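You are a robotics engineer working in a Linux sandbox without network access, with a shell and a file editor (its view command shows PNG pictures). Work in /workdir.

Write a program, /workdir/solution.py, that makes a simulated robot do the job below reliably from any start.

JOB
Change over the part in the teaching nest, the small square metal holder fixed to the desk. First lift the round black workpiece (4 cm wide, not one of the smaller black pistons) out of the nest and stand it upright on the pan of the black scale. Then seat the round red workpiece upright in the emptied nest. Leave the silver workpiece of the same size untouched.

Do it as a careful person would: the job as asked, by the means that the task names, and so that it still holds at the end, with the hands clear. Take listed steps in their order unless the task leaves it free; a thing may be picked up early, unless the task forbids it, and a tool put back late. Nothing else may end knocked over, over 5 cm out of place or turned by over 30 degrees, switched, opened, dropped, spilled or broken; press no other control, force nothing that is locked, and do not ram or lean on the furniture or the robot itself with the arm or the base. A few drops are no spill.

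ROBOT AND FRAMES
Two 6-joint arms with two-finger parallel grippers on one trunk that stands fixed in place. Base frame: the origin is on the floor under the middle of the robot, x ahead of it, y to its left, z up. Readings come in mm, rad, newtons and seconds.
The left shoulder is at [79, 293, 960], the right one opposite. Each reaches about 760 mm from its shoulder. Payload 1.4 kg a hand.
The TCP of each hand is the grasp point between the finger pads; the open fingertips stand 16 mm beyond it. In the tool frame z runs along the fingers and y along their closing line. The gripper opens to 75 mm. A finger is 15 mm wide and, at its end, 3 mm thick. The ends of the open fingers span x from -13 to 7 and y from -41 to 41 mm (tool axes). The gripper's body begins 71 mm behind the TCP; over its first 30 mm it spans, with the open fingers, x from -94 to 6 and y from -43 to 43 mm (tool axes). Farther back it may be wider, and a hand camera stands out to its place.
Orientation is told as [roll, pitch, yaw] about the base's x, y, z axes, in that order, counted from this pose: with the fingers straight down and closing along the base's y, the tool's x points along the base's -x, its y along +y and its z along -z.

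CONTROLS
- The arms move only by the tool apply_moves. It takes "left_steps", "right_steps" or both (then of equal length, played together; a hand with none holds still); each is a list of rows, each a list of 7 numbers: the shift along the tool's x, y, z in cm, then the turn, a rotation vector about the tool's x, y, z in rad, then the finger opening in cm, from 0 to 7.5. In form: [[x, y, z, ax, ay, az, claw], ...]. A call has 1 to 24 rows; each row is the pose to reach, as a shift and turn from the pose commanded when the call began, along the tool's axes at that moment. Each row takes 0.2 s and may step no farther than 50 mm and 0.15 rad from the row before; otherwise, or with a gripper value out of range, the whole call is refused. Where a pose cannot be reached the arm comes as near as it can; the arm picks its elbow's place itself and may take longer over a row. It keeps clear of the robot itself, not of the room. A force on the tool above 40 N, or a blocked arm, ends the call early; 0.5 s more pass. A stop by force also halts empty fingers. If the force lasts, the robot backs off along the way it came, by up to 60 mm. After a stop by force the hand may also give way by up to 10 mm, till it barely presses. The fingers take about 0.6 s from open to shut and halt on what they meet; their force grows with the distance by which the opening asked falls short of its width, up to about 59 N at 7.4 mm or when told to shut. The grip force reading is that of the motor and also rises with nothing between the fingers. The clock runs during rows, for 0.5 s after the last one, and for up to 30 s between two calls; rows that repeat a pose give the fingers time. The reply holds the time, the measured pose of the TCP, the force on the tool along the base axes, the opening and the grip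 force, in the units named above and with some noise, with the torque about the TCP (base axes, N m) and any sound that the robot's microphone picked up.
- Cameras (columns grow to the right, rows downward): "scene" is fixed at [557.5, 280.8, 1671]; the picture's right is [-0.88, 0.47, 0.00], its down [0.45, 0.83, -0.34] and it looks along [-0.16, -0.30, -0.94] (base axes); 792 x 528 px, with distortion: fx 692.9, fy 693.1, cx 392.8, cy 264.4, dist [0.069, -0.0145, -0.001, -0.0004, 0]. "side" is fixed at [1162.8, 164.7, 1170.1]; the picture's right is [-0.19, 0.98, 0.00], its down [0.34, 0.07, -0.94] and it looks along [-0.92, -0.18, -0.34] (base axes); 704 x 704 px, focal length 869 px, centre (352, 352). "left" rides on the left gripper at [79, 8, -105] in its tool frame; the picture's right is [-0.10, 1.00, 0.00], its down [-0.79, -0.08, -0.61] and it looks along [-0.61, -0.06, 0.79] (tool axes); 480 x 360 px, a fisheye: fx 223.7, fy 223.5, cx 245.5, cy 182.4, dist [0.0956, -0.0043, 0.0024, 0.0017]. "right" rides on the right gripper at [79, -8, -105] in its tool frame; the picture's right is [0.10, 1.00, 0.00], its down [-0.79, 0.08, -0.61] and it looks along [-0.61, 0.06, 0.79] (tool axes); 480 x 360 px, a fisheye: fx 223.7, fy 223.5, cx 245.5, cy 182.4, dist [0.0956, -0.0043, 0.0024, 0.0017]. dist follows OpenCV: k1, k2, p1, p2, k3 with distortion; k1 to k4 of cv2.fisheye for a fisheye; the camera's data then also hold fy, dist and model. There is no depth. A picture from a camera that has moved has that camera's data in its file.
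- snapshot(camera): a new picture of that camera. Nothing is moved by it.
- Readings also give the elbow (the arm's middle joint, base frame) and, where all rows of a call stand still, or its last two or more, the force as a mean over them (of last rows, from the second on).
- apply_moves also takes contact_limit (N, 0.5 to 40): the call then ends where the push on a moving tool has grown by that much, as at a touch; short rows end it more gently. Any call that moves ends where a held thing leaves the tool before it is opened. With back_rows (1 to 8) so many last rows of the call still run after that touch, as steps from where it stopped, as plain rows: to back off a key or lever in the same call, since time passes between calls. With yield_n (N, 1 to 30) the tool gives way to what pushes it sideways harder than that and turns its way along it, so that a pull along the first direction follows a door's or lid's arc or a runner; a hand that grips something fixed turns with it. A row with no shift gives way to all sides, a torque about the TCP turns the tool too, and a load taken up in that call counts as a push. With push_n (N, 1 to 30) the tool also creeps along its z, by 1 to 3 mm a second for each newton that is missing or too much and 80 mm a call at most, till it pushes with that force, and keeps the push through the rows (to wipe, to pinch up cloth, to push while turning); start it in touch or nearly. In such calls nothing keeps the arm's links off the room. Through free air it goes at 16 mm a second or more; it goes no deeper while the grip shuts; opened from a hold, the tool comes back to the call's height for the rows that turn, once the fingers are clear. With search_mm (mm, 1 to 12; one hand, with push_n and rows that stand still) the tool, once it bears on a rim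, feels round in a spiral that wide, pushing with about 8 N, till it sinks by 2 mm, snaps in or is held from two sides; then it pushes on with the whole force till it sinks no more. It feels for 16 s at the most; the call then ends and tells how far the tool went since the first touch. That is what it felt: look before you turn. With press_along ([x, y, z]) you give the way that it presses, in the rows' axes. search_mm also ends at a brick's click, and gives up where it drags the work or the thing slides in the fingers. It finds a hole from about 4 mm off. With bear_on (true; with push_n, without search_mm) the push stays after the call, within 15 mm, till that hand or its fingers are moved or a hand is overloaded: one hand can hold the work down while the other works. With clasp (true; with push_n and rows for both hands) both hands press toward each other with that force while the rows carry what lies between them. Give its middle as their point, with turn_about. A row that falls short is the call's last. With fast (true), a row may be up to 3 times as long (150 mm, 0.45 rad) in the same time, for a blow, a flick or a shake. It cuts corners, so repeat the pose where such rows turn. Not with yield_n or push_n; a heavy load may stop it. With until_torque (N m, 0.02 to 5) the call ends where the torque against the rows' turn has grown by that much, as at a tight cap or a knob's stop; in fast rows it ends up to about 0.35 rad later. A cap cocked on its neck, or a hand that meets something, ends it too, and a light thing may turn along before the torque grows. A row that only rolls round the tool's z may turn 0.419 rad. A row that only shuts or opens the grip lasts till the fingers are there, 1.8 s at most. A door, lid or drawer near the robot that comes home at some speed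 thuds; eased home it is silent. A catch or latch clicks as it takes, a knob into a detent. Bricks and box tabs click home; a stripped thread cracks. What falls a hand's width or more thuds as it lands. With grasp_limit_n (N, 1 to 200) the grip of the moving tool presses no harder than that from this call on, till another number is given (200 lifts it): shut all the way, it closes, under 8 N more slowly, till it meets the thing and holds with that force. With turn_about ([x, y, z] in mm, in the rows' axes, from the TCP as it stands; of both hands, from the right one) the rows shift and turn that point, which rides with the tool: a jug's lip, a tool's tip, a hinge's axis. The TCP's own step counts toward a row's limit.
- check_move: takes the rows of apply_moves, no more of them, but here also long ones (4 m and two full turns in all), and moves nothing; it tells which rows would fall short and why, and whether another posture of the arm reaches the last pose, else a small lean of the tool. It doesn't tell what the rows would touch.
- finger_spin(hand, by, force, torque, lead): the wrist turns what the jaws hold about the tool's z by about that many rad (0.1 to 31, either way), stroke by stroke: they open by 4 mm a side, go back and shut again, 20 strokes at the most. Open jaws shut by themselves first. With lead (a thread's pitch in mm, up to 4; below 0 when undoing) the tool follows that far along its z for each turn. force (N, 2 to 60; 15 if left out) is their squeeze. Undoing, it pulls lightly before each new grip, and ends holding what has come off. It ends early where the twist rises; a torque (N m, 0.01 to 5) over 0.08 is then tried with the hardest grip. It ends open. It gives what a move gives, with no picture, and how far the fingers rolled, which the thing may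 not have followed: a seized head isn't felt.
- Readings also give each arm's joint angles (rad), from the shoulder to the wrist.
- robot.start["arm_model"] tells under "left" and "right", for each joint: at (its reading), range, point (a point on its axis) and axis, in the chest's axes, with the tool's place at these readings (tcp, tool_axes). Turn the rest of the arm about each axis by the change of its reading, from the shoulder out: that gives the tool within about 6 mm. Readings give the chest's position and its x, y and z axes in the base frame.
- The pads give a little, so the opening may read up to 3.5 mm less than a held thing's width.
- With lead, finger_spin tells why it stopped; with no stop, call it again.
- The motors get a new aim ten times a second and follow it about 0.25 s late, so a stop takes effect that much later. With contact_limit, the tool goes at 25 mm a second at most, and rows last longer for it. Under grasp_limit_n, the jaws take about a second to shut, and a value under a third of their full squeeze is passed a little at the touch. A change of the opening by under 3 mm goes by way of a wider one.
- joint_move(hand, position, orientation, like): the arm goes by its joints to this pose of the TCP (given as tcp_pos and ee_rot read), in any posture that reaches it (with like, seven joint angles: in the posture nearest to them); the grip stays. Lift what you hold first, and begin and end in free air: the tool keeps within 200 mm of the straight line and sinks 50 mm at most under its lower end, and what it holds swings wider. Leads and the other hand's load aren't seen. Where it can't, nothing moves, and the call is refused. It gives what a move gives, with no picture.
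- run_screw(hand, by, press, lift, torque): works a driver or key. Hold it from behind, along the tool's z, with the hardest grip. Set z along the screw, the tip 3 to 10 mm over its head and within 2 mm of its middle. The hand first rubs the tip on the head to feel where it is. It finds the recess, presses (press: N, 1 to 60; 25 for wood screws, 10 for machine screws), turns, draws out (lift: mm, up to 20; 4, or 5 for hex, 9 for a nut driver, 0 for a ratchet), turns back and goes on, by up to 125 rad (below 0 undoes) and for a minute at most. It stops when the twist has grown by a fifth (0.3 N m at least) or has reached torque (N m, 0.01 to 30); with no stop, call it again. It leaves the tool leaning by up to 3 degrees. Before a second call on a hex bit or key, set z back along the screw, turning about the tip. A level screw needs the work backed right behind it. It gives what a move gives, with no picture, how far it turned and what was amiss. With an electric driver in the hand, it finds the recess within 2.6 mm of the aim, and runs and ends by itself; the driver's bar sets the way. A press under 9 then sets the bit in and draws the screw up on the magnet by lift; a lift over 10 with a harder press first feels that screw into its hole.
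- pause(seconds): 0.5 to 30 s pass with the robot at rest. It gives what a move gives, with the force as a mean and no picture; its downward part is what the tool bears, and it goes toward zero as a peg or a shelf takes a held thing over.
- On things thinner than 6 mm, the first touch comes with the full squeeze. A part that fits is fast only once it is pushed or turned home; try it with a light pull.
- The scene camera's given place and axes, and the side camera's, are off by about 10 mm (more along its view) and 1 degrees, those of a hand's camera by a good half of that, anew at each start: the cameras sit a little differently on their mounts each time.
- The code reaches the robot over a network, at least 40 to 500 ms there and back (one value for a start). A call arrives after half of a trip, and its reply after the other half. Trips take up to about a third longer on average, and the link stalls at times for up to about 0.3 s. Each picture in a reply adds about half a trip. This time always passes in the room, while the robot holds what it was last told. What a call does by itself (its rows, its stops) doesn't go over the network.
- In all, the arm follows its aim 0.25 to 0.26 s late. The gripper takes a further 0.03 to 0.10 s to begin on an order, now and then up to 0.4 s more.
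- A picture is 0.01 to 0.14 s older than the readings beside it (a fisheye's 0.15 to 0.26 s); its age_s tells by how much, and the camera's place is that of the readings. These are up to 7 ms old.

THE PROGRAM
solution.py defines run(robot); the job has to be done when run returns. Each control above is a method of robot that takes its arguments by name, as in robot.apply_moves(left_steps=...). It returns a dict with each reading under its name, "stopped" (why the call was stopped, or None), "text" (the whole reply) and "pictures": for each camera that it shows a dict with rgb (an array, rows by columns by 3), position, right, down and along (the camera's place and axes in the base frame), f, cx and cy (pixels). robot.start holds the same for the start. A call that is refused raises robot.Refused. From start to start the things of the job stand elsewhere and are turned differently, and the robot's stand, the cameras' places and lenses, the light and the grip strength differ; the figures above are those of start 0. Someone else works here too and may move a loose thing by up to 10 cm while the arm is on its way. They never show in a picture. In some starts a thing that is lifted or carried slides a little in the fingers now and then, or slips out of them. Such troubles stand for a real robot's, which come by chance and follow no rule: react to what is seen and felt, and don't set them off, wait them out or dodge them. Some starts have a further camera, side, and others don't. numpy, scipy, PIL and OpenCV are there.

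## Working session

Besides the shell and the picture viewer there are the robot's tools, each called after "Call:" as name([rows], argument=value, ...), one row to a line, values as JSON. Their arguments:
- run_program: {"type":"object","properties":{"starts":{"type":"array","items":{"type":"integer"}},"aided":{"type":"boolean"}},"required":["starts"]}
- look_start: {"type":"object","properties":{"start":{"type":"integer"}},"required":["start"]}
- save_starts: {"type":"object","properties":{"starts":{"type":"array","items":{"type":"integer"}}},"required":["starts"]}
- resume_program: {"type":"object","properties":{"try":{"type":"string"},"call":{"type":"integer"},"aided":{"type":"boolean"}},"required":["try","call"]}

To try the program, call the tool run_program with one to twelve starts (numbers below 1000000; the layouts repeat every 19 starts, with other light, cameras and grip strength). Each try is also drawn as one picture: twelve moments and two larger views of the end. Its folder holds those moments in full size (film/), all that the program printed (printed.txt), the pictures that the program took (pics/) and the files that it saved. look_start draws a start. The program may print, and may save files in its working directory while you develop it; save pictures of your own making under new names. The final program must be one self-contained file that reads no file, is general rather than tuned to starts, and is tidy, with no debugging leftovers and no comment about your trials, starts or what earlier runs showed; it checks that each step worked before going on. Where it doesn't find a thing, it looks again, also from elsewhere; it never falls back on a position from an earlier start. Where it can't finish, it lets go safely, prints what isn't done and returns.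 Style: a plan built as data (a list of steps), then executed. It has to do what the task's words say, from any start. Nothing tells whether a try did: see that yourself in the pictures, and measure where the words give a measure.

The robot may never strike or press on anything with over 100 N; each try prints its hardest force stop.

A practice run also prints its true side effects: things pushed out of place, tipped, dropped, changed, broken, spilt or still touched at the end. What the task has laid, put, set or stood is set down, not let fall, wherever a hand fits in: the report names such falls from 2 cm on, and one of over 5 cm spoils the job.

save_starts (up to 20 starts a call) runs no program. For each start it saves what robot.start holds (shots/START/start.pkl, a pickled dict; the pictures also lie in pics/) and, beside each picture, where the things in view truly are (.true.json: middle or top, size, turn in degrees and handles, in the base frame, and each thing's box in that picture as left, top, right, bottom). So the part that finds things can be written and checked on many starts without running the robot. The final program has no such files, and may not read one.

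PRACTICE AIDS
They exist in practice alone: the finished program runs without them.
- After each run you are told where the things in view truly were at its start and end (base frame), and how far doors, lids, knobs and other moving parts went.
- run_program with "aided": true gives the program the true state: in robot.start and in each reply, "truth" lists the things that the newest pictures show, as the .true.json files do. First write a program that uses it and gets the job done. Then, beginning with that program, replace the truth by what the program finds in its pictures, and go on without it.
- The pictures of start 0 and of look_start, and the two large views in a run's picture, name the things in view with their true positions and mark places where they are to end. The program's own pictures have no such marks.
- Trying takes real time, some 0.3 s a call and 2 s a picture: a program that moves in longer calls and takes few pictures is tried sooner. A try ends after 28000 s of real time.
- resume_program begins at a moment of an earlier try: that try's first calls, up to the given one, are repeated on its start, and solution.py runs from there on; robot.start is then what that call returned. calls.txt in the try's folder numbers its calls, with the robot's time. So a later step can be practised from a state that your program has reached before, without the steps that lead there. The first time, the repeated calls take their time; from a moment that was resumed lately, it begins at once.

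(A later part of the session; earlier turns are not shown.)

```bash
cd /workdir && cmp solution.py final_d.py && echo final && python - <<'EOF'
import glob,cv2,numpy as np
def crop(f):
    im=cv2.imread(f)[45:165,180:300][::-1,::-1]
    im=cv2.resize(np.uint8((im/255.)**.6*255),(280,280),interpolation=cv2.INTER_CUBIC);cv2.putText(im,f.split('/')[1][-3:],(4,20),0,.7,(255,0,0),2);return im
def pics(s): return sorted(glob.glob(f'runs/032_start{s}/pics/*.png'))
def red(s): return pics(s)[-3]
def black(s):
    p=pics(s);k=[i for i,f in enumerate(p) if 'scene' in f];return p[k[-3]-1]
cv2.imwrite('pics/a.png',np.hstack([crop(f) for f in (red(818),red(819),black(818),black(811))]))
EOF
```

```text
final
```

View /workdir/pics/a.png

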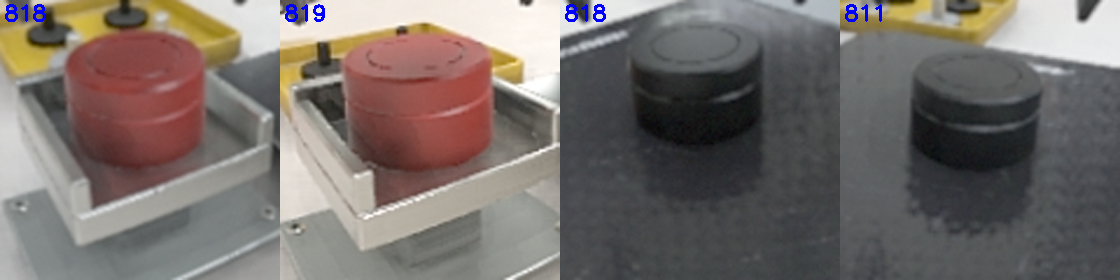

